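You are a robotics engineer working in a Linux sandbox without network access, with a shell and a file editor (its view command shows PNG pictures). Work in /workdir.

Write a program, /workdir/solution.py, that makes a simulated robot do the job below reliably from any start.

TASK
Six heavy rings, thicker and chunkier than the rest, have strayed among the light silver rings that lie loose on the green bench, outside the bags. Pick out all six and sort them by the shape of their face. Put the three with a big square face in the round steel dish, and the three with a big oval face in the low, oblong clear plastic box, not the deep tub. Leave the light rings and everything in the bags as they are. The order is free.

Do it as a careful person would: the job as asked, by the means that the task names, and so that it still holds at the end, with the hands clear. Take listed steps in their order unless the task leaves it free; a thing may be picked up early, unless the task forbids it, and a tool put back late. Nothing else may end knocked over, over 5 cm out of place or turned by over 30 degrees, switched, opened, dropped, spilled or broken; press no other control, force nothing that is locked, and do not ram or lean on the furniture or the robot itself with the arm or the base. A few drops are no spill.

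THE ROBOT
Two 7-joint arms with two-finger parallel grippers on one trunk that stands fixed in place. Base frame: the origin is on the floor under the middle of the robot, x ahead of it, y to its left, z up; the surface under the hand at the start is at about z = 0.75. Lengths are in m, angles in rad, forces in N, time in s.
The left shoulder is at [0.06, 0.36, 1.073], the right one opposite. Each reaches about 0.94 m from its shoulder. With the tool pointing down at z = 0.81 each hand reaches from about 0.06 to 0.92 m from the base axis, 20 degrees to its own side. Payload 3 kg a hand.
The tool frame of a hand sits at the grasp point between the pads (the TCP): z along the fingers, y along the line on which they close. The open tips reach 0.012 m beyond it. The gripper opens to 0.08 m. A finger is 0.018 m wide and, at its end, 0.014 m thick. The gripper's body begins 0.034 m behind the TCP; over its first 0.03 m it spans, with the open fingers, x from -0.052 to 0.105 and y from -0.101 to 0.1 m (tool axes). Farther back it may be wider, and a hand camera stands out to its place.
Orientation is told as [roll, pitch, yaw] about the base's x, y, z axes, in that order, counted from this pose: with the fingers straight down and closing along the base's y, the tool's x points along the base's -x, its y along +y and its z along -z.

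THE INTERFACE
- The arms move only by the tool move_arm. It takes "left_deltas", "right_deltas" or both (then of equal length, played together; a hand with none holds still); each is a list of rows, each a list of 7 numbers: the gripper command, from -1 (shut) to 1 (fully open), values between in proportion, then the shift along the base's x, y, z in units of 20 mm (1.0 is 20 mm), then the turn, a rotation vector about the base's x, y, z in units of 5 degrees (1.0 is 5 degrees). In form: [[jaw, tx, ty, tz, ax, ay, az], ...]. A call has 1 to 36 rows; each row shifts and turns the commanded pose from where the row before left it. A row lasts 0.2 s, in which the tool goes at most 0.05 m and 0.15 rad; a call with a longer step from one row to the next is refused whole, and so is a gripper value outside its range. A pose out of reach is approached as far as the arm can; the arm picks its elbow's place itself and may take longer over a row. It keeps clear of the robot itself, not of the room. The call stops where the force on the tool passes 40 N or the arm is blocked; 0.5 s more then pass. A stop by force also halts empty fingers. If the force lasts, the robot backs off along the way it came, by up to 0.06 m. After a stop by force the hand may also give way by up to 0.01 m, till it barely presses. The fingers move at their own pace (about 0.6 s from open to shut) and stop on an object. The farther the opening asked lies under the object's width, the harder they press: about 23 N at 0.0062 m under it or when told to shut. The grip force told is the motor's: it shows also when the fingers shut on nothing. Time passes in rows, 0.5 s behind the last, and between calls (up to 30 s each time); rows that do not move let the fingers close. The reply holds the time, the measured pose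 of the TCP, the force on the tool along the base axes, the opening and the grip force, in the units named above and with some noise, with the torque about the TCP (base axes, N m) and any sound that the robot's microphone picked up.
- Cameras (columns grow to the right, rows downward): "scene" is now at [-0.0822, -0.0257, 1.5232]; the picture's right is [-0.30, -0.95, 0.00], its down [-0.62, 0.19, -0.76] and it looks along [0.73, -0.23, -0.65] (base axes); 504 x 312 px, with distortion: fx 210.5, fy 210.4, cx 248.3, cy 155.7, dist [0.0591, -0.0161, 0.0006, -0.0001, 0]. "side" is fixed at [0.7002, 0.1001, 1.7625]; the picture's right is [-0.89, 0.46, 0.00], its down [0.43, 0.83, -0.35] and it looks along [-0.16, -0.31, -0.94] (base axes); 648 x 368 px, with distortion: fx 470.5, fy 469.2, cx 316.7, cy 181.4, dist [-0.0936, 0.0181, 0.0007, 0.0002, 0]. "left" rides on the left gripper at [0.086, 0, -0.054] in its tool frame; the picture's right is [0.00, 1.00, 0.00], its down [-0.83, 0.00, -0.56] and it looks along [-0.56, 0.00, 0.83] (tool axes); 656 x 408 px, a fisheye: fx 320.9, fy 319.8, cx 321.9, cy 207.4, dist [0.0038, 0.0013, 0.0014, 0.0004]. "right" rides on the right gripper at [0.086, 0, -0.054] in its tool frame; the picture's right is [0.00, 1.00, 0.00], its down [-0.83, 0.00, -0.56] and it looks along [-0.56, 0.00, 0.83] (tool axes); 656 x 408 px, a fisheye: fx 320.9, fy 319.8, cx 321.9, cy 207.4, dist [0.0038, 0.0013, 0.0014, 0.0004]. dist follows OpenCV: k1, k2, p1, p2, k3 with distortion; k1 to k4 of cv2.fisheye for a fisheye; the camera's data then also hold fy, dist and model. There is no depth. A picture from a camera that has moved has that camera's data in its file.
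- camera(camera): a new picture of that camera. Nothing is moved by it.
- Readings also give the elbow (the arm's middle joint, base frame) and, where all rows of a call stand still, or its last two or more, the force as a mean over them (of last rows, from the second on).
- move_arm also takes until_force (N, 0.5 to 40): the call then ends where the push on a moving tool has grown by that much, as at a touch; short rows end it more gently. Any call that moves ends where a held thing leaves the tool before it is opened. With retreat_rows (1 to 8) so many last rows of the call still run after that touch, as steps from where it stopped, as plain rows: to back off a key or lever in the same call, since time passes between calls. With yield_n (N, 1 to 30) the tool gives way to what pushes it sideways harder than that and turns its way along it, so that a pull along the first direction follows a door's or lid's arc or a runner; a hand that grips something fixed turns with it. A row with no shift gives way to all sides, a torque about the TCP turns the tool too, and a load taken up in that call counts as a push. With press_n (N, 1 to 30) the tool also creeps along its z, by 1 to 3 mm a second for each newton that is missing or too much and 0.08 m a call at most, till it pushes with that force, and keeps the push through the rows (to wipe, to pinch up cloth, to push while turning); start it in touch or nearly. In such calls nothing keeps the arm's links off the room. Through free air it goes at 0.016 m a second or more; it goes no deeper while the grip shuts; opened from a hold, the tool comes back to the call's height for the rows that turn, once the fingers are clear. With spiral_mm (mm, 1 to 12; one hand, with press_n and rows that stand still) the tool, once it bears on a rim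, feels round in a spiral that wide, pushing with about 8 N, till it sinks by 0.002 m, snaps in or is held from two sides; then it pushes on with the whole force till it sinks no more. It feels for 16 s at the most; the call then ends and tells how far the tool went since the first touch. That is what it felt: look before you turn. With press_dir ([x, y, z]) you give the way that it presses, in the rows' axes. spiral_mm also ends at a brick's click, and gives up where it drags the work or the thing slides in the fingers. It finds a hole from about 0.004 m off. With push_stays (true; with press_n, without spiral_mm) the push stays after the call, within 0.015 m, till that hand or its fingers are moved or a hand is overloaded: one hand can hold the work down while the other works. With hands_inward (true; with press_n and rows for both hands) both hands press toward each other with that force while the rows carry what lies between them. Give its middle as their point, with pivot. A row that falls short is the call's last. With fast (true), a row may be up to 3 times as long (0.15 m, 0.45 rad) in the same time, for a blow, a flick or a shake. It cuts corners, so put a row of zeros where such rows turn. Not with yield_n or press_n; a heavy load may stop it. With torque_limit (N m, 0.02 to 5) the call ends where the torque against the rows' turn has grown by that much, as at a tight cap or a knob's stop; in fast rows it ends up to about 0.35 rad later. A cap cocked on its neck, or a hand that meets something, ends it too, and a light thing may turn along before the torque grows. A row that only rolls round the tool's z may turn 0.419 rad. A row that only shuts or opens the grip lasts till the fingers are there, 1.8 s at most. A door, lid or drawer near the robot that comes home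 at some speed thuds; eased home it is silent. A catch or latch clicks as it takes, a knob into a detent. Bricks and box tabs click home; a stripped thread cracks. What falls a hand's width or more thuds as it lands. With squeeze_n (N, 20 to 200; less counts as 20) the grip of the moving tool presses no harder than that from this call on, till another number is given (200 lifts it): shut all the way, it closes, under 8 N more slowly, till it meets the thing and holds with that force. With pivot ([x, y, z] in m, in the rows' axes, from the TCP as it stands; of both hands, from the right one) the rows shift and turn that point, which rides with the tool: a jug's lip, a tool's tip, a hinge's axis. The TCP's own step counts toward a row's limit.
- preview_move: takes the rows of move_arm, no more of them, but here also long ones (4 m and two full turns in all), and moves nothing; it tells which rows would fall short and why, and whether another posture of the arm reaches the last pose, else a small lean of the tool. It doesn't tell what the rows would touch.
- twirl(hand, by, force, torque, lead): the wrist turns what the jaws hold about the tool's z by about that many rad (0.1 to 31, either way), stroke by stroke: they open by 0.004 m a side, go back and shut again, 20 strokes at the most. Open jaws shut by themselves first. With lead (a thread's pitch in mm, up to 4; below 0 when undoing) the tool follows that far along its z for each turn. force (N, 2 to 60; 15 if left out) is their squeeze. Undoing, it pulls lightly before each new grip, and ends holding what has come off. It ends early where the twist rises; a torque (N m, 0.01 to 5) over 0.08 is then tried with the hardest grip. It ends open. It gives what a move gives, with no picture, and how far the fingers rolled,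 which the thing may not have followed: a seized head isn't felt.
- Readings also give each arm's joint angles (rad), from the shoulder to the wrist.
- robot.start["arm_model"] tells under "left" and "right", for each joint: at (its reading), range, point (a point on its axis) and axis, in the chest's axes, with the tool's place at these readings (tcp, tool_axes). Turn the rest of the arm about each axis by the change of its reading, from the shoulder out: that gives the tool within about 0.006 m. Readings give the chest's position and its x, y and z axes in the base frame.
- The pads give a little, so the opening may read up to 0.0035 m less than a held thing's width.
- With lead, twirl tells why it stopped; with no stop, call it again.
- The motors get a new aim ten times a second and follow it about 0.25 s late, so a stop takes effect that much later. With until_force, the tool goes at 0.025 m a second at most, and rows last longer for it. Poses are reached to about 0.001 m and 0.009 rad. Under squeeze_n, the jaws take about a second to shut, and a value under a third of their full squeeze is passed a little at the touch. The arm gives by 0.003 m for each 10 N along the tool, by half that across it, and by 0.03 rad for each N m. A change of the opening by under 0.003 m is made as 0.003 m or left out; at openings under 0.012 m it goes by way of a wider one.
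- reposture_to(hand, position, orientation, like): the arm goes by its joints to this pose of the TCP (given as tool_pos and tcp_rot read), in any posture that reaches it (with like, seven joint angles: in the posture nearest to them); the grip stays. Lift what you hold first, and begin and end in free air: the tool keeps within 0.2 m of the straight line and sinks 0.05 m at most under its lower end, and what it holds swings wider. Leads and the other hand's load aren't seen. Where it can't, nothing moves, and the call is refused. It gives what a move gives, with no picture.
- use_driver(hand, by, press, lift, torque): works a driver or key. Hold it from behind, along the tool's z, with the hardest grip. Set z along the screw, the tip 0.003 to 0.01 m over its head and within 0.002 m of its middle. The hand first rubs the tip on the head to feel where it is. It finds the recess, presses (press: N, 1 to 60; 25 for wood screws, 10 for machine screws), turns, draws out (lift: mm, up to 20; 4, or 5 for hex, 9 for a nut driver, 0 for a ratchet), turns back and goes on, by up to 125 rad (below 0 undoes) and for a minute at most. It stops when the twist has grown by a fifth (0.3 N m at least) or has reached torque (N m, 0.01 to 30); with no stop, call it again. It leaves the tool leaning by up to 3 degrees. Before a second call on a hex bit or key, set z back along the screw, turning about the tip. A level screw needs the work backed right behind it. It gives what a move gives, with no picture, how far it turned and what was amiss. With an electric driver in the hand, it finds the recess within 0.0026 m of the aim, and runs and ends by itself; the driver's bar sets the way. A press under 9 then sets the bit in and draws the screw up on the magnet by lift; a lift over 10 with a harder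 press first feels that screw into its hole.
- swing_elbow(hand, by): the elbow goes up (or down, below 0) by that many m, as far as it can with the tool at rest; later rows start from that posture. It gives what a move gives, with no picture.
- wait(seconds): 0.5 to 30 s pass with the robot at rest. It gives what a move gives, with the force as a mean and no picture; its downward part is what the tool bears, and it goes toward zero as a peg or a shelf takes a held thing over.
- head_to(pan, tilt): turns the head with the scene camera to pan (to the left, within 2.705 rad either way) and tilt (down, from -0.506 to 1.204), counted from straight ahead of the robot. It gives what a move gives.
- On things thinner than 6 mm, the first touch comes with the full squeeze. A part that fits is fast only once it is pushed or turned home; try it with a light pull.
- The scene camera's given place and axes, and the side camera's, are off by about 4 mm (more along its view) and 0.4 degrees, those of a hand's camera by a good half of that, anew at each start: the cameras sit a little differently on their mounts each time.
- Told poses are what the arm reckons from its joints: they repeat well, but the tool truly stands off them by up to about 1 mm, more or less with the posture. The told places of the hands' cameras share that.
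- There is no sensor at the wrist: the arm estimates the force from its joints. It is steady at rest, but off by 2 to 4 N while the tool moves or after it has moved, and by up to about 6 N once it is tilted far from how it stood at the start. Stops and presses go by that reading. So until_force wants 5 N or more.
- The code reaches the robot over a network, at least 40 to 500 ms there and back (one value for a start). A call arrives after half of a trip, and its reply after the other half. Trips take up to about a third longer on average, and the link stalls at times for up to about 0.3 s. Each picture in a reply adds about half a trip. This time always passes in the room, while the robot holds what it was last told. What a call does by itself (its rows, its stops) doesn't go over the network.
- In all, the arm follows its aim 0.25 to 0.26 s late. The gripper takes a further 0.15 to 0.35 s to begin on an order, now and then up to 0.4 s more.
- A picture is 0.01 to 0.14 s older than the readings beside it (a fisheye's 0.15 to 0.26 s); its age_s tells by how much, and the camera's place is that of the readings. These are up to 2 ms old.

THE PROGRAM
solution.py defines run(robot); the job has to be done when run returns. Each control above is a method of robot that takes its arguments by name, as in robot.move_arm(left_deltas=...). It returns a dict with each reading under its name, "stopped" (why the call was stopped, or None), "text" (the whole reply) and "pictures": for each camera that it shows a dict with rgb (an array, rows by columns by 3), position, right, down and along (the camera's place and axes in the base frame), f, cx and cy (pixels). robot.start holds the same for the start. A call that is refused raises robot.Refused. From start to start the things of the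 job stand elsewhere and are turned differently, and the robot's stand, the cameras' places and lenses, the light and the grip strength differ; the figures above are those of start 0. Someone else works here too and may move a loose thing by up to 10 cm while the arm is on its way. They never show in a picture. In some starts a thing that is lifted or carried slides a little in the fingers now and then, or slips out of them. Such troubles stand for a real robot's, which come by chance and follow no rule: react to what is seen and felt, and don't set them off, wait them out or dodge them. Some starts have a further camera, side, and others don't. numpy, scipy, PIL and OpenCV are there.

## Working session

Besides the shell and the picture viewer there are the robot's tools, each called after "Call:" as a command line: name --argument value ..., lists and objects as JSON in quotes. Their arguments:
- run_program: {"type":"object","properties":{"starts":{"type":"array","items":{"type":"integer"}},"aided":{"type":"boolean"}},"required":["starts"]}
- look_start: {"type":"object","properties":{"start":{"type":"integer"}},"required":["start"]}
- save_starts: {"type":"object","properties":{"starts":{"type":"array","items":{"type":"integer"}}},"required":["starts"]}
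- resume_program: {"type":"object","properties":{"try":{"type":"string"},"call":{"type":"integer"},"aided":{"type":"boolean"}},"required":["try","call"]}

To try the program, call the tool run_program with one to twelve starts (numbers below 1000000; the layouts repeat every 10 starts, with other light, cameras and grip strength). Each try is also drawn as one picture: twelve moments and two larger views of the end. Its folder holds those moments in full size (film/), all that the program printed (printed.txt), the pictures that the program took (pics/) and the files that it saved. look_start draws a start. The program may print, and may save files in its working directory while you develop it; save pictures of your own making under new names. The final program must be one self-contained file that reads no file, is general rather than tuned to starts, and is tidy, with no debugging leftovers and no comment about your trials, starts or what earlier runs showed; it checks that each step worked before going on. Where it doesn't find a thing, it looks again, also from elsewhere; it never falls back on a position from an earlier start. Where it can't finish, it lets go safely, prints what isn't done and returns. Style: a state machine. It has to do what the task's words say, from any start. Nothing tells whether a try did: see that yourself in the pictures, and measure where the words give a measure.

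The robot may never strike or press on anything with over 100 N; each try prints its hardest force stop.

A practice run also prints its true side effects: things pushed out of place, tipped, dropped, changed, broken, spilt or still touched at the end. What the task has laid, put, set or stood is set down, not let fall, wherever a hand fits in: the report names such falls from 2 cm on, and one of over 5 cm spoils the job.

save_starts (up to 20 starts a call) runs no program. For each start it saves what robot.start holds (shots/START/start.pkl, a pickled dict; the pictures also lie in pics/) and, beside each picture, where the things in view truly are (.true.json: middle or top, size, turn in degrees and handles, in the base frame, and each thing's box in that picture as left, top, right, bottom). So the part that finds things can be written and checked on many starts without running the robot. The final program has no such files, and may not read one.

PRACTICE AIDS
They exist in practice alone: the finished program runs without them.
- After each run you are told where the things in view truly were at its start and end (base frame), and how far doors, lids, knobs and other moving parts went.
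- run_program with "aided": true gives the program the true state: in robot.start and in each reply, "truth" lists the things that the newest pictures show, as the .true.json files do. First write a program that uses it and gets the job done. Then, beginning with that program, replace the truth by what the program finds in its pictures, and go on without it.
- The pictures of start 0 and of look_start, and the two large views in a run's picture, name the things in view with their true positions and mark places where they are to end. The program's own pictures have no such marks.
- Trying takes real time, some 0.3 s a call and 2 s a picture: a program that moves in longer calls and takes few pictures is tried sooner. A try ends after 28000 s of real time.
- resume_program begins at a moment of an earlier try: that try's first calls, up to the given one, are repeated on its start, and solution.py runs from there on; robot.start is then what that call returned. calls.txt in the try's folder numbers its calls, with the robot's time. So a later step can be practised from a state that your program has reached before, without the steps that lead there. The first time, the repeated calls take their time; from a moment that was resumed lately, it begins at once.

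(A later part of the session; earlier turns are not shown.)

Call:
run_program --starts '[212,213,214,215,216,217,218,219,220,221,222,223]'

```text
start 212: the program ran to its end; ended at 308 s after 225 calls; force stops 0; side effects: none; picture: runs/033_start212/film.png
truly, at the start (base frame, m): heavy square ring middle [0.62, -0.414, 0.756], turned -143.0 degrees; steel weighing dish middle [0.417, -0.428, 0.771], turned 89.0 degrees; heavy square ring middle [0.786, -0.291, 0.756], turned -137.0 degrees; heavy square ring middle [0.776, -0.171, 0.756], turned -162.0 degrees; heavy oval ring middle [0.649, -0.057, 0.756], turned 23.0 degrees; lidded ring box middle [0.484, 0.041, 0.78], turned 53.0 degrees; heavy oval ring middle [0.785, -0.374, 0.756], turned 53.0 degrees; heavy oval ring middle [0.623, -0.25, 0.756], turned 91.0 degrees; small signet ring middle [0.718, -0.533, 0.755], turned -38.0 degrees; slim ring middle [0.706, -0.561, 0.752], turned 112.0 degrees; small signet ring middle [0.747, -0.523, 0.761], turned -27.0 degrees; small signet ring middle [0.748, -0.515, 0.753], turned 124.0 degrees; small signet ring middle [0.734, -0.562, 0.76], turned -111.0 degrees; small signet ring middle [0.735, -0.557, 0.763], turned -82.0 degrees; small signet ring middle [0.744, -0.54, 0.756], turned -161.0 degrees; domed ring middle [0.721, -0.578, 0.758], turned -118.0 degrees
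truly, at the end (base frame, m): heavy square ring middle [0.4, -0.416, 0.77], turned -142.0 degrees; steel weighing dish middle [0.417, -0.428, 0.771], turned 89.0 degrees; heavy square ring middle [0.408, -0.447, 0.77], turned -107.0 degrees; heavy square ring middle [0.443, -0.428, 0.77], turned -165.0 degrees; heavy oval ring middle [0.496, 0.032, 0.76], turned -33.0 degrees; lidded ring box middle [0.484, 0.041, 0.78], turned 53.0 degrees; heavy oval ring middle [0.487, 0.07, 0.76], turned 126.0 degrees; heavy oval ring middle [0.461, 0.035, 0.76], turned 139.0 degrees; faceted band ring middle [0.714, 0.111, 0.759], turned -20.0 degrees; faceted band ring middle [0.742, 0.141, 0.772], turned -120.0 degrees; faceted band ring middle [0.721, 0.147, 0.767], turned -58.0 degrees; faceted band ring middle [0.723, 0.142, 0.763], turned 12.0 degrees; faceted band ring middle [0.732, 0.13, 0.759], turned -42.0 degrees; faceted band ring middle [0.723, 0.155, 0.767], turned 132.0 degrees; faceted band ring middle [0.751, 0.122, 0.761], turned 128.0 degrees; faceted band ring middle [0.745, 0.142, 0.767], turned -94.0 degrees
truly, parts that move: upper lamp arm turns from -35 (shut) to 25 (open) degrees: -0 at the start, -0 to -0 on the way, -0 at the end; lower lamp arm turns from -25 (shut) to 15 (open) degrees: -0 at the start, -0 to -0 on the way, -0 at the end
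Oval ring 1 lies in the box.
Oval ring 2 lies in the box.
Square ring 1 lies in the dish.
Square ring 2 lies in the dish.
Square ring 3 lies in the dish.
Oval ring 3 lies in the box.
Done: three square rings lie in the dish and three oval rings in the box.

start 213: the program ran to its end; ended at 329 s after 230 calls; force stops 0; side effects: none; picture: runs/033_start213/film.png
truly, at the start (base frame, m): heavy square ring middle [0.721, -0.343, 0.756], turned -99.0 degrees; steel weighing dish middle [0.388, -0.355, 0.771], turned -114.0 degrees; heavy square ring middle [0.533, -0.402, 0.756], turned 111.0 degrees; heavy square ring middle [0.529, -0.35, 0.756], turned 44.0 degrees; heavy oval ring middle [0.76, -0.384, 0.756], turned -10.0 degrees; lidded ring box middle [0.457, 0.069, 0.78], turned 170.0 degrees; heavy oval ring middle [0.793, -0.044, 0.756], turned -85.0 degrees; heavy oval ring middle [0.59, -0.091, 0.756], turned 49.0 degrees; faceted band ring middle [0.664, 0.111, 0.759], turned -20.0 degrees; faceted band ring middle [0.671, 0.147, 0.767], turned -58.0 degrees; faceted band ring middle [0.692, 0.141, 0.772], turned -120.0 degrees; faceted band ring middle [0.673, 0.142, 0.763], turned 12.0 degrees; faceted band ring middle [0.682, 0.13, 0.759], turned -42.0 degrees; faceted band ring middle [0.673, 0.155, 0.767], turned 132.0 degrees; faceted band ring middle [0.701, 0.121, 0.761], turned 128.0 degrees; faceted band ring middle [0.649, 0.159, 0.757], turned -83.0 degrees
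truly, at the end (base frame, m): heavy square ring middle [0.414, -0.354, 0.77], turned -100.0 degrees; steel weighing dish middle [0.388, -0.355, 0.771], turned -114.0 degrees; heavy square ring middle [0.392, -0.379, 0.77], turned 171.0 degrees; heavy square ring middle [0.365, -0.357, 0.77], turned 49.0 degrees; heavy oval ring middle [0.474, 0.053, 0.76], turned -50.0 degrees; lidded ring box middle [0.457, 0.069, 0.78], turned 170.0 degrees; heavy oval ring middle [0.431, 0.063, 0.76], turned -160.0 degrees; heavy oval ring middle [0.46, 0.083, 0.76], turned -91.0 degrees; faceted band ring middle [0.664, 0.111, 0.759], turned -20.0 degrees; faceted band ring middle [0.692, 0.141, 0.772], turned -120.0 degrees; faceted band ring middle [0.701, 0.121, 0.761], turned 128.0 degrees; faceted band ring middle [0.72, 0.125, 0.765], turned -92.0 degrees; faceted band ring middle [0.671, 0.147, 0.767], turned -58.0 degrees; faceted band ring middle [0.682, 0.13, 0.759], turned -42.0 degrees; faceted band ring middle [0.695, 0.142, 0.767], turned -94.0 degrees; faceted band ring middle [0.673, 0.142, 0.763], turned 12.0 degrees
truly, parts that move: upper lamp arm turns from -35 (shut) to 25 (open) degrees: -0 at the start, -0 to -0 on the way, -0 at the end; lower lamp arm turns from -25 (shut) to 15 (open) degrees: -0 at the start, -0 to -0 on the way, -0 at the end; lamp shade turns from -15 (shut) to 100 (open) degrees: -0 at the start, -0 to -0 on the way, -0 at the end
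Oval ring 1 lies in the box.
Square ring 1 lies in the dish.
Square ring 2 lies in the dish.
Square ring 3 lies in the dish.
Oval ring 2 lies in the box.
Oval ring 3 lies in the box.
Done: three square rings lie in the dish and three oval rings in the box.

start 214: the program ran to its end; ended at 362 s after 227 calls; force stops 0; side effects: none; picture: runs/033_start214/film.png
truly, at the start (base frame, m): heavy square ring middle [0.702, -0.196, 0.756], turned -151.0 degrees; steel weighing dish middle [0.417, -0.313, 0.771], turned 167.0 degrees; heavy square ring middle [0.603, 0.035, 0.756], turned -61.0 degrees; heavy square ring middle [0.615, -0.142, 0.756], turned -10.0 degrees; heavy oval ring middle [0.554, -0.421, 0.756], turned 134.0 degrees; lidded ring box middle [0.353, 0.122, 0.78], turned 45.0 degrees; heavy oval ring middle [0.628, -0.1, 0.756], turned -29.0 degrees; heavy oval ring middle [0.536, -0.231, 0.756], turned -43.0 degrees; faceted band ring middle [0.649, 0.109, 0.757], turned -83.0 degrees; lamp shade middle [0.597, 0.43, 1.136], turned to -0.0 degrees (shut -15.0, open 100.0); faceted band ring middle [0.671, 0.097, 0.767], turned -58.0 degrees; faceted band ring middle [0.664, 0.061, 0.759], turned -20.0 degrees; faceted band ring middle [0.657, 0.102, 0.756], turned -31.0 degrees; faceted band ring middle [0.657, 0.14, 0.759], turned -65.0 degrees; faceted band ring middle [0.673, 0.091, 0.763], turned 12.0 degrees; inspection lamp plug middle [0.337, 0.37, 0.812], turned 90.0 degrees
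truly, at the end (base frame, m): heavy square ring middle [0.399, -0.324, 0.77], turned -142.0 degrees; steel weighing dish middle [0.417, -0.313, 0.771], turned 167.0 degrees; heavy square ring middle [0.437, -0.313, 0.77], turned -52.0 degrees; heavy square ring middle [0.406, -0.295, 0.77], turned 1.0 degrees; heavy oval ring middle [0.33, 0.119, 0.76], turned 129.0 degrees; lidded ring box middle [0.353, 0.122, 0.78], turned 44.0 degrees; heavy oval ring middle [0.361, 0.11, 0.76], turned -15.0 degrees; heavy oval ring middle [0.362, 0.147, 0.76], turned -40.0 degrees; faceted band ring middle [0.692, 0.091, 0.772], turned -120.0 degrees; faceted band ring middle [0.671, 0.097, 0.767], turned -58.0 degrees; faceted band ring middle [0.718, 0.103, 0.777], turned -13.0 degrees; faceted band ring middle [0.664, 0.061, 0.759], turned -20.0 degrees; faceted band ring middle [0.695, 0.092, 0.767], turned -94.0 degrees; faceted band ring middle [0.673, 0.105, 0.767], turned 132.0 degrees; faceted band ring middle [0.673, 0.091, 0.763], turned 12.0 degrees; faceted band ring middle [0.701, 0.071, 0.761], turned 128.0 degrees
truly, parts that move: lamp shade turns from -15 (shut) to 100 (open) degrees: -0 at the start, -0 to -0 on the way, -0 at the end; upper lamp arm turns from -35 (shut) to 25 (open) degrees: -0 at the start, -0 to -0 on the way, -0 at the end; lower lamp arm turns from -25 (shut) to 15 (open) degrees: -0 at the start, -0 to -0 on the way, -0 at the end
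Oval ring 1 lies in the box.
Square ring 1 lies in the dish.
Oval ring 2 lies in the box.
Square ring 2 lies in the dish.
Square ring 3 lies in the dish.
Oval ring 3 lies in the box.
Done: three square rings lie in the dish and three oval rings in the box.

start 215: the program ran to its end; ended at 353 s after 228 calls; force stops 0; side effects: none; picture: runs/033_start215/film.png
truly, at the start (base frame, m): heavy square ring middle [0.703, -0.235, 0.756], turned 35.0 degrees; steel weighing dish middle [0.382, -0.253, 0.771], turned 145.0 degrees; heavy square ring middle [0.671, -0.295, 0.756], turned 80.0 degrees; heavy square ring middle [0.632, -0.099, 0.756], turned -153.0 degrees; heavy oval ring middle [0.69, -0.085, 0.756], turned 151.0 degrees; lidded ring box middle [0.456, 0.099, 0.78], turned 141.0 degrees; heavy oval ring middle [0.675, -0.029, 0.756], turned -75.0 degrees; heavy oval ring middle [0.759, -0.009, 0.756], turned 77.0 degrees; faceted band ring middle [0.664, 0.111, 0.759], turned -20.0 degrees; faceted band ring middle [0.649, 0.159, 0.757], turned -83.0 degrees; faceted band ring middle [0.671, 0.147, 0.767], turned -58.0 degrees; faceted band ring middle [0.657, 0.152, 0.756], turned -31.0 degrees; faceted band ring middle [0.673, 0.155, 0.767], turned 132.0 degrees; faceted band ring middle [0.673, 0.142, 0.763], turned 12.0 degrees; faceted band ring middle [0.692, 0.141, 0.772], turned -120.0 degrees
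truly, at the end (base frame, m): heavy square ring middle [0.357, -0.254, 0.77], turned 32.0 degrees; steel weighing dish middle [0.382, -0.253, 0.771], turned 145.0 degrees; heavy square ring middle [0.381, -0.231, 0.77], turned 101.0 degrees; heavy square ring middle [0.406, -0.253, 0.77], turned -153.0 degrees; heavy oval ring middle [0.433, 0.099, 0.76], turned -138.0 degrees; lidded ring box middle [0.456, 0.099, 0.78], turned 141.0 degrees; heavy oval ring middle [0.463, 0.107, 0.76], turned -126.0 degrees; heavy oval ring middle [0.467, 0.075, 0.76], turned 31.0 degrees; faceted band ring middle [0.664, 0.111, 0.759], turned -20.0 degrees; faceted band ring middle [0.692, 0.141, 0.772], turned -120.0 degrees; faceted band ring middle [0.701, 0.121, 0.761], turned 128.0 degrees; faceted band ring middle [0.72, 0.125, 0.765], turned -92.0 degrees; faceted band ring middle [0.671, 0.147, 0.767], turned -58.0 degrees; faceted band ring middle [0.682, 0.13, 0.759], turned -42.0 degrees; faceted band ring middle [0.695, 0.142, 0.767], turned -94.0 degrees; faceted band ring middle [0.673, 0.142, 0.763], turned 12.0 degrees
truly, parts that move: upper lamp arm turns from -35 (shut) to 25 (open) degrees: -0 at the start, -0 to -0 on the way, -0 at the end; lower lamp arm turns from -25 (shut) to 15 (open) degrees: -0 at the start, -0 to -0 on the way, -0 at the end; lamp shade turns from -15 (shut) to 100 (open) degrees: -0 at the start, -0 to -0 on the way, -0 at the end
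Oval ring 1 lies in the box.
Oval ring 2 lies in the box.
Square ring 1 lies in the dish.
Oval ring 3 lies in the box.
Square ring 2 lies in the dish.
Square ring 3 lies in the dish.
Done: three square rings lie in the dish and three oval rings in the box.

start 216: the program ran to its end; ended at 342 s after 226 calls; force stops 0; side effects: none; picture: runs/033_start216/film.png
truly, at the start (base frame, m): heavy square ring middle [0.723, -0.082, 0.756], turned -116.0 degrees; steel weighing dish middle [0.473, -0.245, 0.771], turned -34.0 degrees; heavy square ring middle [0.721, 0.106, 0.756], turned 69.0 degrees; heavy square ring middle [0.764, -0.002, 0.756], turned -4.0 degrees; heavy oval ring middle [0.742, -0.251, 0.756], turned -154.0 degrees; lidded ring box middle [0.578, 0.133, 0.78], turned 67.0 degrees; heavy oval ring middle [0.794, -0.205, 0.756], turned -75.0 degrees; heavy oval ring middle [0.828, -0.069, 0.756], turned -102.0 degrees; faceted band ring middle [0.771, 0.197, 0.767], turned -58.0 degrees; faceted band ring middle [0.773, 0.205, 0.767], turned 132.0 degrees; faceted band ring middle [0.792, 0.191, 0.772], turned -120.0 degrees; faceted band ring middle [0.764, 0.161, 0.759], turned -20.0 degrees; faceted band ring middle [0.773, 0.191, 0.763], turned 12.0 degrees; faceted band ring middle [0.749, 0.209, 0.757], turned -83.0 degrees; faceted band ring middle [0.757, 0.202, 0.756], turned -31.0 degrees; faceted band ring middle [0.818, 0.203, 0.777], turned -13.0 degrees
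truly, at the end (base frame, m): heavy square ring middle [0.496, -0.243, 0.77], turned -117.0 degrees; steel weighing dish middle [0.473, -0.245, 0.771], turned -34.0 degrees; heavy square ring middle [0.461, -0.265, 0.77], turned 79.0 degrees; heavy square ring middle [0.459, -0.226, 0.77], turned -2.0 degrees; heavy oval ring middle [0.589, 0.126, 0.76], turned 156.0 degrees; lidded ring box middle [0.578, 0.133, 0.78], turned 67.0 degrees; heavy oval ring middle [0.575, 0.154, 0.76], turned -20.0 degrees; heavy oval ring middle [0.557, 0.112, 0.76], turned -17.0 degrees; faceted band ring middle [0.764, 0.161, 0.759], turned -20.0 degrees; faceted band ring middle [0.771, 0.197, 0.767], turned -58.0 degrees; faceted band ring middle [0.782, 0.18, 0.759], turned -42.0 degrees; faceted band ring middle [0.773, 0.191, 0.763], turned 12.0 degrees; faceted band ring middle [0.792, 0.191, 0.772], turned -120.0 degrees; faceted band ring middle [0.801, 0.171, 0.761], turned 128.0 degrees; faceted band ring middle [0.757, 0.202, 0.756], turned -31.0 degrees; faceted band ring middle [0.749, 0.209, 0.757], turned -83.0 degrees
truly, parts that move: lower lamp arm turns from -25 (shut) to 15 (open) degrees: -0 at the start, -0 to -0 on the way, -0 at the end; upper lamp arm turns from -35 (shut) to 25 (open) degrees: -0 at the start, -0 to -0 on the way, -0 at the end
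Oval ring 1 lies in the box.
Oval ring 2 lies in the box.
Square ring 1 lies in the dish.
Square ring 2 lies in the dish.
Square ring 3 lies in the dish.
Oval ring 3 lies in the box.
Done: three square rings lie in the dish and three oval rings in the box.

start 217: the program ran to its end; ended at 358 s after 225 calls; force stops 0; side effects: none; picture: runs/033_start217/film.png
truly, at the start (base frame, m): heavy square ring middle [0.774, -0.348, 0.756], turned -71.0 degrees; steel weighing dish middle [0.379, -0.351, 0.771], turned -4.0 degrees; heavy square ring middle [0.601, -0.382, 0.756], turned -42.0 degrees; heavy square ring middle [0.582, -0.221, 0.756], turned 102.0 degrees; heavy oval ring middle [0.802, -0.4, 0.756], turned 53.0 degrees; lidded ring box middle [0.553, 0.133, 0.78], turned 8.0 degrees; heavy oval ring middle [0.645, -0.212, 0.756], turned 146.0 degrees; heavy oval ring middle [0.71, -0.255, 0.756], turned 175.0 degrees; faceted band ring middle [0.714, 0.111, 0.759], turned -20.0 degrees; faceted band ring middle [0.721, 0.147, 0.767], turned -58.0 degrees; faceted band ring middle [0.742, 0.141, 0.772], turned -120.0 degrees; faceted band ring middle [0.723, 0.155, 0.767], turned 132.0 degrees; faceted band ring middle [0.723, 0.142, 0.763], turned 12.0 degrees; faceted band ring middle [0.699, 0.159, 0.757], turned -83.0 degrees; faceted band ring middle [0.707, 0.152, 0.756], turned -31.0 degrees; faceted band ring middle [0.751, 0.122, 0.761], turned 128.0 degrees
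truly, at the end (base frame, m): heavy square ring middle [0.367, -0.371, 0.77], turned -78.0 degrees; steel weighing dish middle [0.379, -0.351, 0.771], turned -4.0 degrees; heavy square ring middle [0.378, -0.327, 0.77], turned -44.0 degrees; heavy square ring middle [0.402, -0.351, 0.77], turned 106.0 degrees; heavy oval ring middle [0.578, 0.148, 0.76], turned -98.0 degrees; lidded ring box middle [0.553, 0.133, 0.78], turned 8.0 degrees; heavy oval ring middle [0.534, 0.141, 0.76], turned -85.0 degrees; heavy oval ring middle [0.556, 0.122, 0.76], turned -78.0 degrees; faceted band ring middle [0.714, 0.111, 0.759], turned -20.0 degrees; faceted band ring middle [0.742, 0.141, 0.772], turned -120.0 degrees; faceted band ring middle [0.721, 0.147, 0.767], turned -58.0 degrees; faceted band ring middle [0.723, 0.142, 0.763], turned 12.0 degrees; faceted band ring middle [0.732, 0.13, 0.759], turned -42.0 degrees; faceted band ring middle [0.751, 0.122, 0.761], turned 128.0 degrees; faceted band ring middle [0.723, 0.155, 0.767], turned 132.0 degrees; faceted band ring middle [0.745, 0.142, 0.767], turned -94.0 degrees
truly, parts that move: lower lamp arm turns from -25 (shut) to 15 (open) degrees: -0 at the start, -0 to -0 on the way, -0 at the end; lamp shade turns from -15 (shut) to 100 (open) degrees: -0 at the start, -0 to -0 on the way, -0 at the end
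Oval ring 1 lies in the box.
Oval ring 2 lies in the box.
Square ring 1 lies in the dish.
Square ring 2 lies in the dish.
Square ring 3 lies in the dish.
Oval ring 3 lies in the box.
Done: three square rings lie in the dish and three oval rings in the box.

start 218: the program ran to its end; ended at 433 s after 254 calls; force stops 0; side effects: none; picture: runs/033_start218/film.png
truly, at the start (base frame, m): heavy square ring middle [0.645, -0.329, 0.756], turned 153.0 degrees; steel weighing dish middle [0.428, -0.451, 0.771], turned 140.0 degrees; heavy square ring middle [0.74, -0.091, 0.756], turned -78.0 degrees; heavy square ring middle [0.732, -0.295, 0.756], turned -155.0 degrees; heavy oval ring middle [0.744, -0.155, 0.756], turned -12.0 degrees; lidded ring box middle [0.484, 0.051, 0.78], turned -49.0 degrees; heavy oval ring middle [0.642, 0.037, 0.756], turned -20.0 degrees; heavy oval ring middle [0.747, -0.198, 0.756], turned -53.0 degrees; faceted band ring middle [0.742, 0.191, 0.772], turned -120.0 degrees; faceted band ring middle [0.714, 0.161, 0.759], turned -20.0 degrees; faceted band ring middle [0.721, 0.197, 0.767], turned -58.0 degrees; faceted band ring middle [0.723, 0.205, 0.767], turned 132.0 degrees; faceted band ring middle [0.723, 0.192, 0.763], turned 12.0 degrees; faceted band ring middle [0.768, 0.203, 0.777], turned -13.0 degrees; faceted band ring middle [0.732, 0.18, 0.759], turned -42.0 degrees; faceted band ring middle [0.751, 0.172, 0.761], turned 128.0 degrees
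truly, at the end (base frame, m): heavy square ring middle [0.408, -0.461, 0.77], turned -131.0 degrees; steel weighing dish middle [0.428, -0.451, 0.771], turned 140.0 degrees; heavy square ring middle [0.449, -0.449, 0.77], turned -71.0 degrees; heavy square ring middle [0.416, -0.431, 0.77], turned -162.0 degrees; heavy oval ring middle [0.489, 0.03, 0.76], turned 74.0 degrees; lidded ring box middle [0.484, 0.051, 0.78], turned -49.0 degrees; heavy oval ring middle [0.494, 0.062, 0.76], turned 41.0 degrees; heavy oval ring middle [0.455, 0.063, 0.76], turned -133.0 degrees; faceted band ring middle [0.714, 0.161, 0.759], turned -20.0 degrees; small signet ring middle [0.786, -0.024, 0.753], turned -45.0 degrees; faceted band ring middle [0.742, 0.191, 0.772], turned -120.0 degrees; small signet ring middle [0.801, -0.001, 0.753], turned -69.0 degrees; faceted band ring middle [0.732, 0.18, 0.759], turned -42.0 degrees; faceted band ring middle [0.751, 0.172, 0.761], turned 128.0 degrees; faceted band ring middle [0.721, 0.197, 0.767], turned -58.0 degrees; faceted band ring middle [0.723, 0.192, 0.763], turned 12.0 degrees
truly, parts that move: upper lamp arm turns from -35 (shut) to 25 (open) degrees: -0 at the start, -0 to -0 on the way, -0 at the end; lower lamp arm turns from -25 (shut) to 15 (open) degrees: -0 at the start, -0 to -0 on the way, -0 at the end
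Square ring 1 lies in the dish.
Oval ring 1 lies in the box.
Square ring 2 lies in the dish.
Oval ring 2 lies in the box.
Oval ring 3 lies in the box.
Square ring 3 lies in the dish.
Done: three square rings lie in the dish and three oval rings in the box.

start 219: the program ran to its end; ended at 324 s after 225 calls; force stops 0; side effects: none; picture: runs/033_start219/film.png
truly, at the start (base frame, m): heavy square ring middle [0.713, 0.02, 0.756], turned 60.0 degrees; steel weighing dish middle [0.484, -0.006, 0.771], turned 11.0 degrees; heavy square ring middle [0.645, 0.035, 0.756], turned 157.0 degrees; heavy square ring middle [0.704, -0.042, 0.756], turned -174.0 degrees; heavy oval ring middle [0.623, -0.305, 0.756], turned -173.0 degrees; lidded ring box middle [0.427, 0.197, 0.78], turned -147.0 degrees; heavy oval ring middle [0.586, 0.161, 0.756], turned 15.0 degrees; heavy oval ring middle [0.7, -0.114, 0.756], turned 52.0 degrees; lamp shade middle [0.647, 0.53, 1.136], turned to -0.0 degrees (shut -15.0, open 100.0); upper lamp arm middle [0.552, 0.581, 1.137], turned to -0.0 degrees (shut -35.0, open 25.0); small signet ring middle [0.816, -0.187, 0.753], turned 46.0 degrees; small signet ring middle [0.834, -0.245, 0.753], turned 31.0 degrees; small signet ring middle [0.837, -0.199, 0.753], turned 21.0 degrees; small signet ring middle [0.848, -0.268, 0.756], turned 47.0 degrees; domed ring middle [0.865, -0.237, 0.761], turned 7.0 degrees; miscast open ring middle [0.861, -0.277, 0.759], turned -127.0 degrees
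truly, at the end (base frame, m): heavy square ring middle [0.461, -0.007, 0.77], turned 57.0 degrees; steel weighing dish middle [0.484, -0.006, 0.771], turned 11.0 degrees; heavy square ring middle [0.485, 0.018, 0.77], turned 158.0 degrees; heavy square ring middle [0.509, -0.005, 0.77], turned -179.0 degrees; heavy oval ring middle [0.438, 0.188, 0.76], turned -59.0 degrees; lidded ring box middle [0.427, 0.197, 0.78], turned -147.0 degrees; heavy oval ring middle [0.443, 0.221, 0.76], turned -51.0 degrees; heavy oval ring middle [0.406, 0.197, 0.76], turned -38.0 degrees; faceted band ring middle [0.714, 0.161, 0.759], turned -20.0 degrees; small signet ring middle [0.786, -0.024, 0.753], turned -45.0 degrees; faceted band ring middle [0.742, 0.191, 0.772], turned -120.0 degrees; faceted band ring middle [0.732, 0.18, 0.759], turned -42.0 degrees; small signet ring middle [0.801, -0.001, 0.753], turned -69.0 degrees; faceted band ring middle [0.751, 0.171, 0.761], turned 128.0 degrees; faceted band ring middle [0.721, 0.197, 0.767], turned -58.0 degrees; faceted band ring middle [0.723, 0.191, 0.763], turned 12.0 degrees
truly, parts that move: lamp shade turns from -15 (shut) to 100 (open) degrees: -0 at the start, -0 to -0 on the way, -0 at the end; upper lamp arm turns from -35 (shut) to 25 (open) degrees: -0 at the start, -0 to -0 on the way, -0 at the end; lower lamp arm turns from -25 (shut) to 15 (open) degrees: -0 at the start, -0 to -0 on the way, -0 at the end
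Square ring 1 lies in the dish.
Square ring 2 lies in the dish.
Oval ring 1 lies in the box.
Oval ring 2 lies in the box.
Square ring 3 lies in the dish.
Oval ring 3 lies in the box.
Done: three square rings lie in the dish and three oval rings in the box.

start 220: the program ran to its end; ended at 332 s after 227 calls; force stops 0; side effects: none; picture: runs/033_start220/film.png
truly, at the start (base frame, m): heavy square ring middle [0.73, -0.303, 0.756], turned -140.0 degrees; steel weighing dish middle [0.481, -0.294, 0.771], turned -121.0 degrees; heavy square ring middle [0.606, -0.166, 0.756], turned -177.0 degrees; heavy square ring middle [0.712, 0.001, 0.756], turned 20.0 degrees; heavy oval ring middle [0.8, -0.368, 0.756], turned -151.0 degrees; lidded ring box middle [0.457, -0.001, 0.78], turned 129.0 degrees; heavy oval ring middle [0.664, -0.111, 0.756], turned -126.0 degrees; heavy oval ring middle [0.586, 0.035, 0.756], turned 30.0 degrees; faceted band ring middle [0.721, 0.147, 0.767], turned -58.0 degrees; faceted band ring middle [0.699, 0.159, 0.757], turned -83.0 degrees; faceted band ring middle [0.714, 0.111, 0.759], turned -20.0 degrees; faceted band ring middle [0.723, 0.155, 0.767], turned 132.0 degrees; faceted band ring middle [0.707, 0.152, 0.756], turned -31.0 degrees; faceted band ring middle [0.723, 0.142, 0.763], turned 12.0 degrees; faceted band ring middle [0.742, 0.141, 0.772], turned -120.0 degrees; faceted band ring middle [0.707, 0.19, 0.759], turned -65.0 degrees
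truly, at the end (base frame, m): heavy square ring middle [0.463, -0.304, 0.77], turned -124.0 degrees; steel weighing dish middle [0.481, -0.294, 0.771], turned -121.0 degrees; heavy square ring middle [0.505, -0.294, 0.77], turned -176.0 degrees; heavy square ring middle [0.468, -0.274, 0.77], turned 11.0 degrees; heavy oval ring middle [0.428, 0.013, 0.76], turned -141.0 degrees; lidded ring box middle [0.456, 0.0, 0.78], turned 128.0 degrees; heavy oval ring middle [0.457, -0.023, 0.76], turned -138.0 degrees; heavy oval ring middle [0.467, 0.009, 0.76], turned 43.0 degrees; faceted band ring middle [0.714, 0.111, 0.759], turned -20.0 degrees; faceted band ring middle [0.742, 0.141, 0.772], turned -120.0 degrees; faceted band ring middle [0.721, 0.147, 0.767], turned -58.0 degrees; faceted band ring middle [0.723, 0.142, 0.763], turned 12.0 degrees; faceted band ring middle [0.732, 0.13, 0.759], turned -42.0 degrees; faceted band ring middle [0.723, 0.155, 0.767], turned 132.0 degrees; faceted band ring middle [0.751, 0.122, 0.761], turned 128.0 degrees; faceted band ring middle [0.745, 0.142, 0.767], turned -94.0 degrees
truly, parts that move: upper lamp arm turns from -35 (shut) to 25 (open) degrees: -0 at the start, -0 to -0 on the way, -0 at the end; lower lamp arm turns from -25 (shut) to 15 (open) degrees: -0 at the start, -0 to -0 on the way, -0 at the end
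Square ring 1 lies in the dish.
Oval ring 1 lies in the box.
Oval ring 2 lies in the box.
Square ring 2 lies in the dish.
Square ring 3 lies in the dish.
Oval ring 3 lies in the box.
Done: three square rings lie in the dish and three oval rings in the box.

start 221: the program ran to its end; ended at 477 s after 293 calls; force stops 0; side effects: none; picture: runs/033_start221/film.png
truly, at the start (base frame, m): heavy square ring middle [0.845, -0.353, 0.756], turned -82.0 degrees; steel weighing dish middle [0.556, -0.465, 0.771], turned -133.0 degrees; heavy square ring middle [0.77, -0.244, 0.756], turned 162.0 degrees; heavy square ring middle [0.668, -0.252, 0.756], turned -82.0 degrees; heavy oval ring middle [0.651, -0.318, 0.756], turned -157.0 degrees; lidded ring box middle [0.597, 0.166, 0.78], turned 98.0 degrees; heavy oval ring middle [0.811, -0.425, 0.756], turned 9.0 degrees; heavy oval ring middle [0.754, 0.053, 0.756], turned 92.0 degrees; faceted band ring middle [0.749, 0.159, 0.757], turned -83.0 degrees; faceted band ring middle [0.764, 0.111, 0.759], turned -20.0 degrees; small signet ring middle [0.768, -0.533, 0.755], turned -38.0 degrees; slim ring middle [0.756, -0.561, 0.752], turned 112.0 degrees; faceted band ring middle [0.757, 0.152, 0.756], turned -31.0 degrees; faceted band ring middle [0.771, 0.147, 0.767], turned -58.0 degrees; faceted band ring middle [0.773, 0.155, 0.767], turned 132.0 degrees; faceted band ring middle [0.773, 0.142, 0.763], turned 12.0 degrees
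truly, at the end (base frame, m): heavy square ring middle [0.536, -0.474, 0.77], turned -84.0 degrees; steel weighing dish middle [0.556, -0.465, 0.771], turned -133.0 degrees; heavy square ring middle [0.582, -0.466, 0.77], turned 164.0 degrees; heavy square ring middle [0.554, -0.439, 0.77], turned -75.0 degrees; heavy oval ring middle [0.608, 0.167, 0.76], turned -172.0 degrees; lidded ring box middle [0.597, 0.165, 0.78], turned 98.0 degrees; heavy oval ring middle [0.585, 0.183, 0.76], turned -72.0 degrees; heavy oval ring middle [0.584, 0.134, 0.76], turned 22.0 degrees; faceted band ring middle [0.764, 0.111, 0.759], turned -20.0 degrees; faceted band ring middle [0.771, 0.147, 0.767], turned -58.0 degrees; faceted band ring middle [0.773, 0.142, 0.763], turned 12.0 degrees; faceted band ring middle [0.749, 0.159, 0.757], turned -83.0 degrees; faceted band ring middle [0.792, 0.141, 0.772], turned -120.0 degrees; faceted band ring middle [0.773, 0.155, 0.767], turned 132.0 degrees; faceted band ring middle [0.782, 0.13, 0.759], turned -42.0 degrees; faceted band ring middle [0.757, 0.152, 0.756], turned -31.0 degrees
truly, parts that move: lower lamp arm turns from -25 (shut) to 15 (open) degrees: -0 at the start, -0 to -0 on the way, -0 at the end
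Square ring 1 lies in the dish.
Oval ring 1 lies in the box.
Square ring 2 lies in the dish.
Oval ring 2 lies in the box.
Square ring 3 lies in the dish.
Oval ring 3 lies in the box.
Done: three square rings lie in the dish and three oval rings in the box.

start 222: the program ran to its end; ended at 349 s after 225 calls; force stops 0; side effects: none; picture: runs/033_start222/film.png
truly, at the start (base frame, m): heavy square ring middle [0.62, -0.414, 0.756], turned -143.0 degrees; steel weighing dish middle [0.417, -0.428, 0.771], turned 89.0 degrees; heavy square ring middle [0.786, -0.291, 0.756], turned -137.0 degrees; heavy square ring middle [0.776, -0.171, 0.756], turned -162.0 degrees; heavy oval ring middle [0.649, -0.057, 0.756], turned 23.0 degrees; lidded ring box middle [0.484, 0.041, 0.78], turned 53.0 degrees; heavy oval ring middle [0.785, -0.374, 0.756], turned 53.0 degrees; heavy oval ring middle [0.623, -0.25, 0.756], turned 91.0 degrees; faceted band ring middle [0.714, 0.111, 0.759], turned -20.0 degrees; faceted band ring middle [0.721, 0.147, 0.767], turned -58.0 degrees; faceted band ring middle [0.742, 0.141, 0.772], turned -120.0 degrees; faceted band ring middle [0.723, 0.142, 0.763], turned 12.0 degrees; faceted band ring middle [0.723, 0.155, 0.767], turned 132.0 degrees; faceted band ring middle [0.699, 0.159, 0.757], turned -83.0 degrees; faceted band ring middle [0.751, 0.122, 0.761], turned 128.0 degrees; faceted band ring middle [0.707, 0.152, 0.756], turned -31.0 degrees
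truly, at the end (base frame, m): heavy square ring middle [0.441, -0.427, 0.77], turned -142.0 degrees; steel weighing dish middle [0.417, -0.428, 0.771], turned 89.0 degrees; heavy square ring middle [0.407, -0.446, 0.77], turned -124.0 degrees; heavy square ring middle [0.407, -0.408, 0.77], turned -165.0 degrees; heavy oval ring middle [0.491, 0.071, 0.76], turned -33.0 degrees; lidded ring box middle [0.484, 0.041, 0.78], turned 53.0 degrees; heavy oval ring middle [0.456, 0.026, 0.76], turned 125.0 degrees; heavy oval ring middle [0.494, 0.035, 0.76], turned 141.0 degrees; faceted band ring middle [0.714, 0.111, 0.759], turned -20.0 degrees; faceted band ring middle [0.742, 0.141, 0.772], turned -120.0 degrees; faceted band ring middle [0.721, 0.147, 0.767], turned -58.0 degrees; faceted band ring middle [0.723, 0.142, 0.763], turned 12.0 degrees; faceted band ring middle [0.732, 0.13, 0.759], turned -42.0 degrees; faceted band ring middle [0.723, 0.155, 0.767], turned 132.0 degrees; faceted band ring middle [0.751, 0.122, 0.761], turned 128.0 degrees; faceted band ring middle [0.745, 0.142, 0.767], turned -94.0 degrees
truly, parts that move: upper lamp arm turns from -35 (shut) to 25 (open) degrees: -0 at the start, -0 to -0 on the way, -0 at the end; lower lamp arm turns from -25 (shut) to 15 (open) degrees: -0 at the start, -0 to -0 on the way, -0 at the end; lamp shade turns from -15 (shut) to 100 (open) degrees: -0 at the start, -0 to -0 on the way, -0 at the end
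Oval ring 1 lies in the box.
Square ring 1 lies in the dish.
Oval ring 2 lies in the box.
Square ring 2 lies in the dish.
Oval ring 3 lies in the box.
Square ring 3 lies in the dish.
Done: three square rings lie in the dish and three oval rings in the box.

start 223: the program ran to its end; ended at 335 s after 226 calls; force stops 0; side effects: none; picture: runs/033_start223/film.png
truly, at the start (base frame, m): heavy square ring middle [0.721, -0.343, 0.756], turned -99.0 degrees; steel weighing dish middle [0.388, -0.355, 0.771], turned -114.0 degrees; heavy square ring middle [0.533, -0.402, 0.756], turned 111.0 degrees; heavy square ring middle [0.529, -0.351, 0.756], turned 44.0 degrees; heavy oval ring middle [0.76, -0.384, 0.756], turned -10.0 degrees; lidded ring box middle [0.457, 0.069, 0.78], turned 170.0 degrees; heavy oval ring middle [0.793, -0.044, 0.756], turned -85.0 degrees; heavy oval ring middle [0.59, -0.091, 0.756], turned 49.0 degrees; faceted band ring middle [0.692, 0.141, 0.772], turned -120.0 degrees; faceted band ring middle [0.718, 0.153, 0.777], turned -13.0 degrees; faceted band ring middle [0.72, 0.125, 0.765], turned -92.0 degrees; faceted band ring middle [0.701, 0.121, 0.761], turned 128.0 degrees; faceted band ring middle [0.664, 0.111, 0.759], turned -20.0 degrees; faceted band ring middle [0.695, 0.142, 0.767], turned -94.0 degrees; faceted band ring middle [0.711, 0.143, 0.768], turned 80.0 degrees; faceted band ring middle [0.671, 0.147, 0.767], turned -58.0 degrees
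truly, at the end (base frame, m): heavy square ring middle [0.41, -0.354, 0.77], turned -99.0 degrees; steel weighing dish middle [0.388, -0.355, 0.771], turned -114.0 degrees; heavy square ring middle [0.388, -0.379, 0.77], turned 81.0 degrees; heavy square ring middle [0.366, -0.357, 0.77], turned 50.0 degrees; heavy oval ring middle [0.464, 0.057, 0.76], turned -40.0 degrees; lidded ring box middle [0.455, 0.069, 0.78], turned 171.0 degrees; heavy oval ring middle [0.428, 0.061, 0.76], turned -159.0 degrees; heavy oval ring middle [0.455, 0.083, 0.76], turned -91.0 degrees; faceted band ring middle [0.664, 0.111, 0.759], turned -20.0 degrees; faceted band ring middle [0.692, 0.141, 0.772], turned -120.0 degrees; faceted band ring middle [0.701, 0.121, 0.761], turned 128.0 degrees; faceted band ring middle [0.72, 0.125, 0.765], turned -92.0 degrees; faceted band ring middle [0.671, 0.147, 0.767], turned -58.0 degrees; faceted band ring middle [0.682, 0.13, 0.759], turned -42.0 degrees; faceted band ring middle [0.695, 0.142, 0.767], turned -94.0 degrees; faceted band ring middle [0.673, 0.141, 0.763], turned 12.0 degrees
truly, parts that move: upper lamp arm turns from -35 (shut) to 25 (open) degrees: -0 at the start, -0 to -0 on the way, -0 at the end; lower lamp arm turns from -25 (shut) to 15 (open) degrees: -0 at the start, -0 to -0 on the way, -0 at the end; lamp shade turns from -15 (shut) to 100 (open) degrees: -0 at the start, -0 to -0 on the way, -0 at the end
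Oval ring 1 lies in the box.
Square ring 1 lies in the dish.
Oval ring 2 lies in the box.
Oval ring 3 lies in the box.
Square ring 2 lies in the dish.
Square ring 3 lies in the dish.
Done: three square rings lie in the dish and three oval rings in the box.
```

View /workdir/runs/033_start221/film.png

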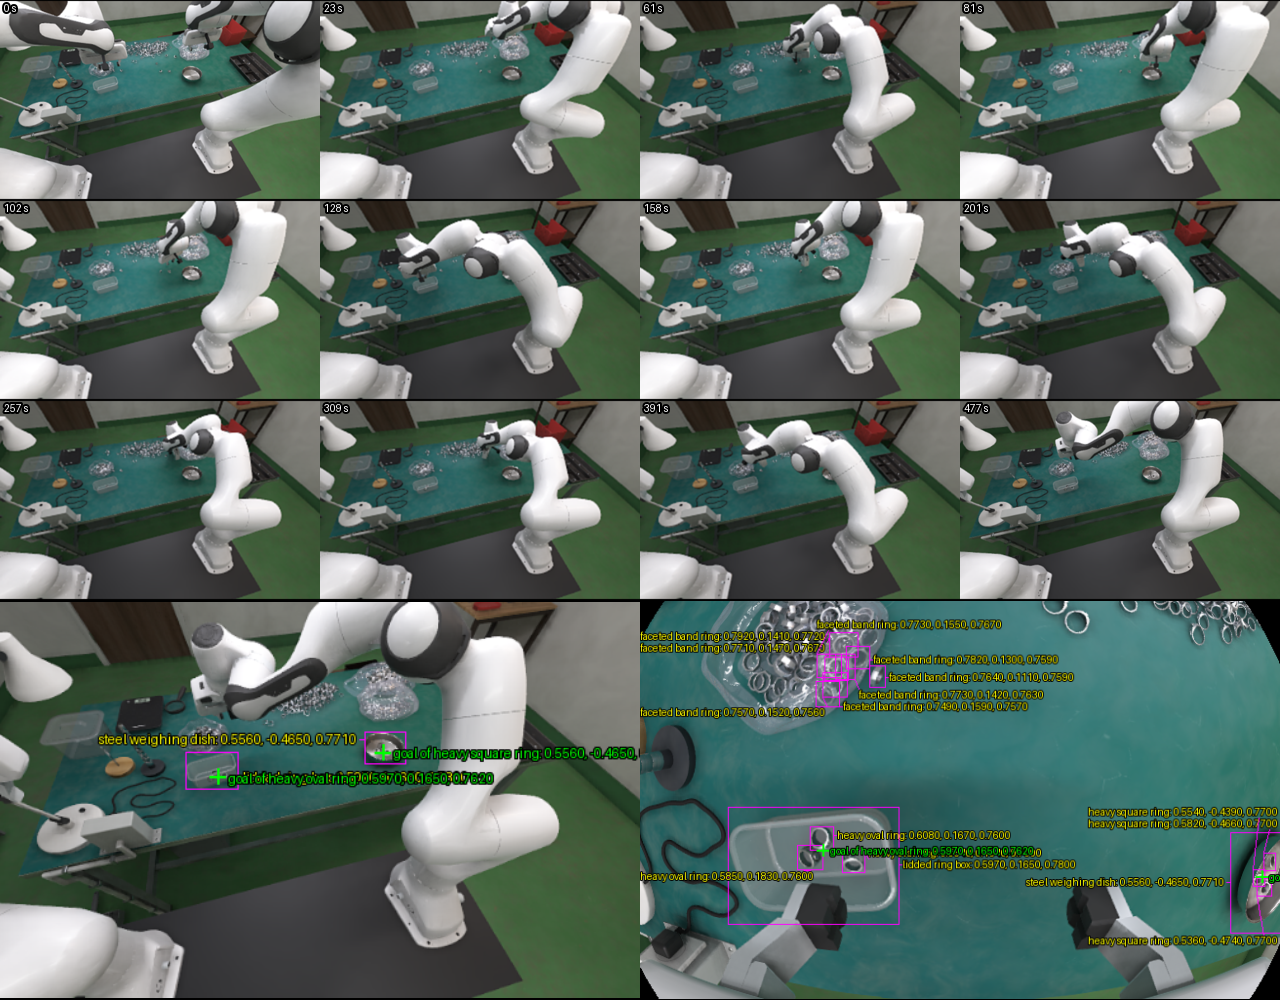

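```bash
cd /workdir && md5sum solution.py dev/main.py runs/033_start221/solution.py && python -m py_compile solution.py && grep -nE "open\(|truth|pickle|imwrite|np\.load" solution.py
```

```text
3ef44552e447d35a61536e28c8f92007  solution.py
3ef44552e447d35a61536e28c8f92007  dev/main.py
3ef44552e447d35a61536e28c8f92007  runs/033_start221/solution.py
```

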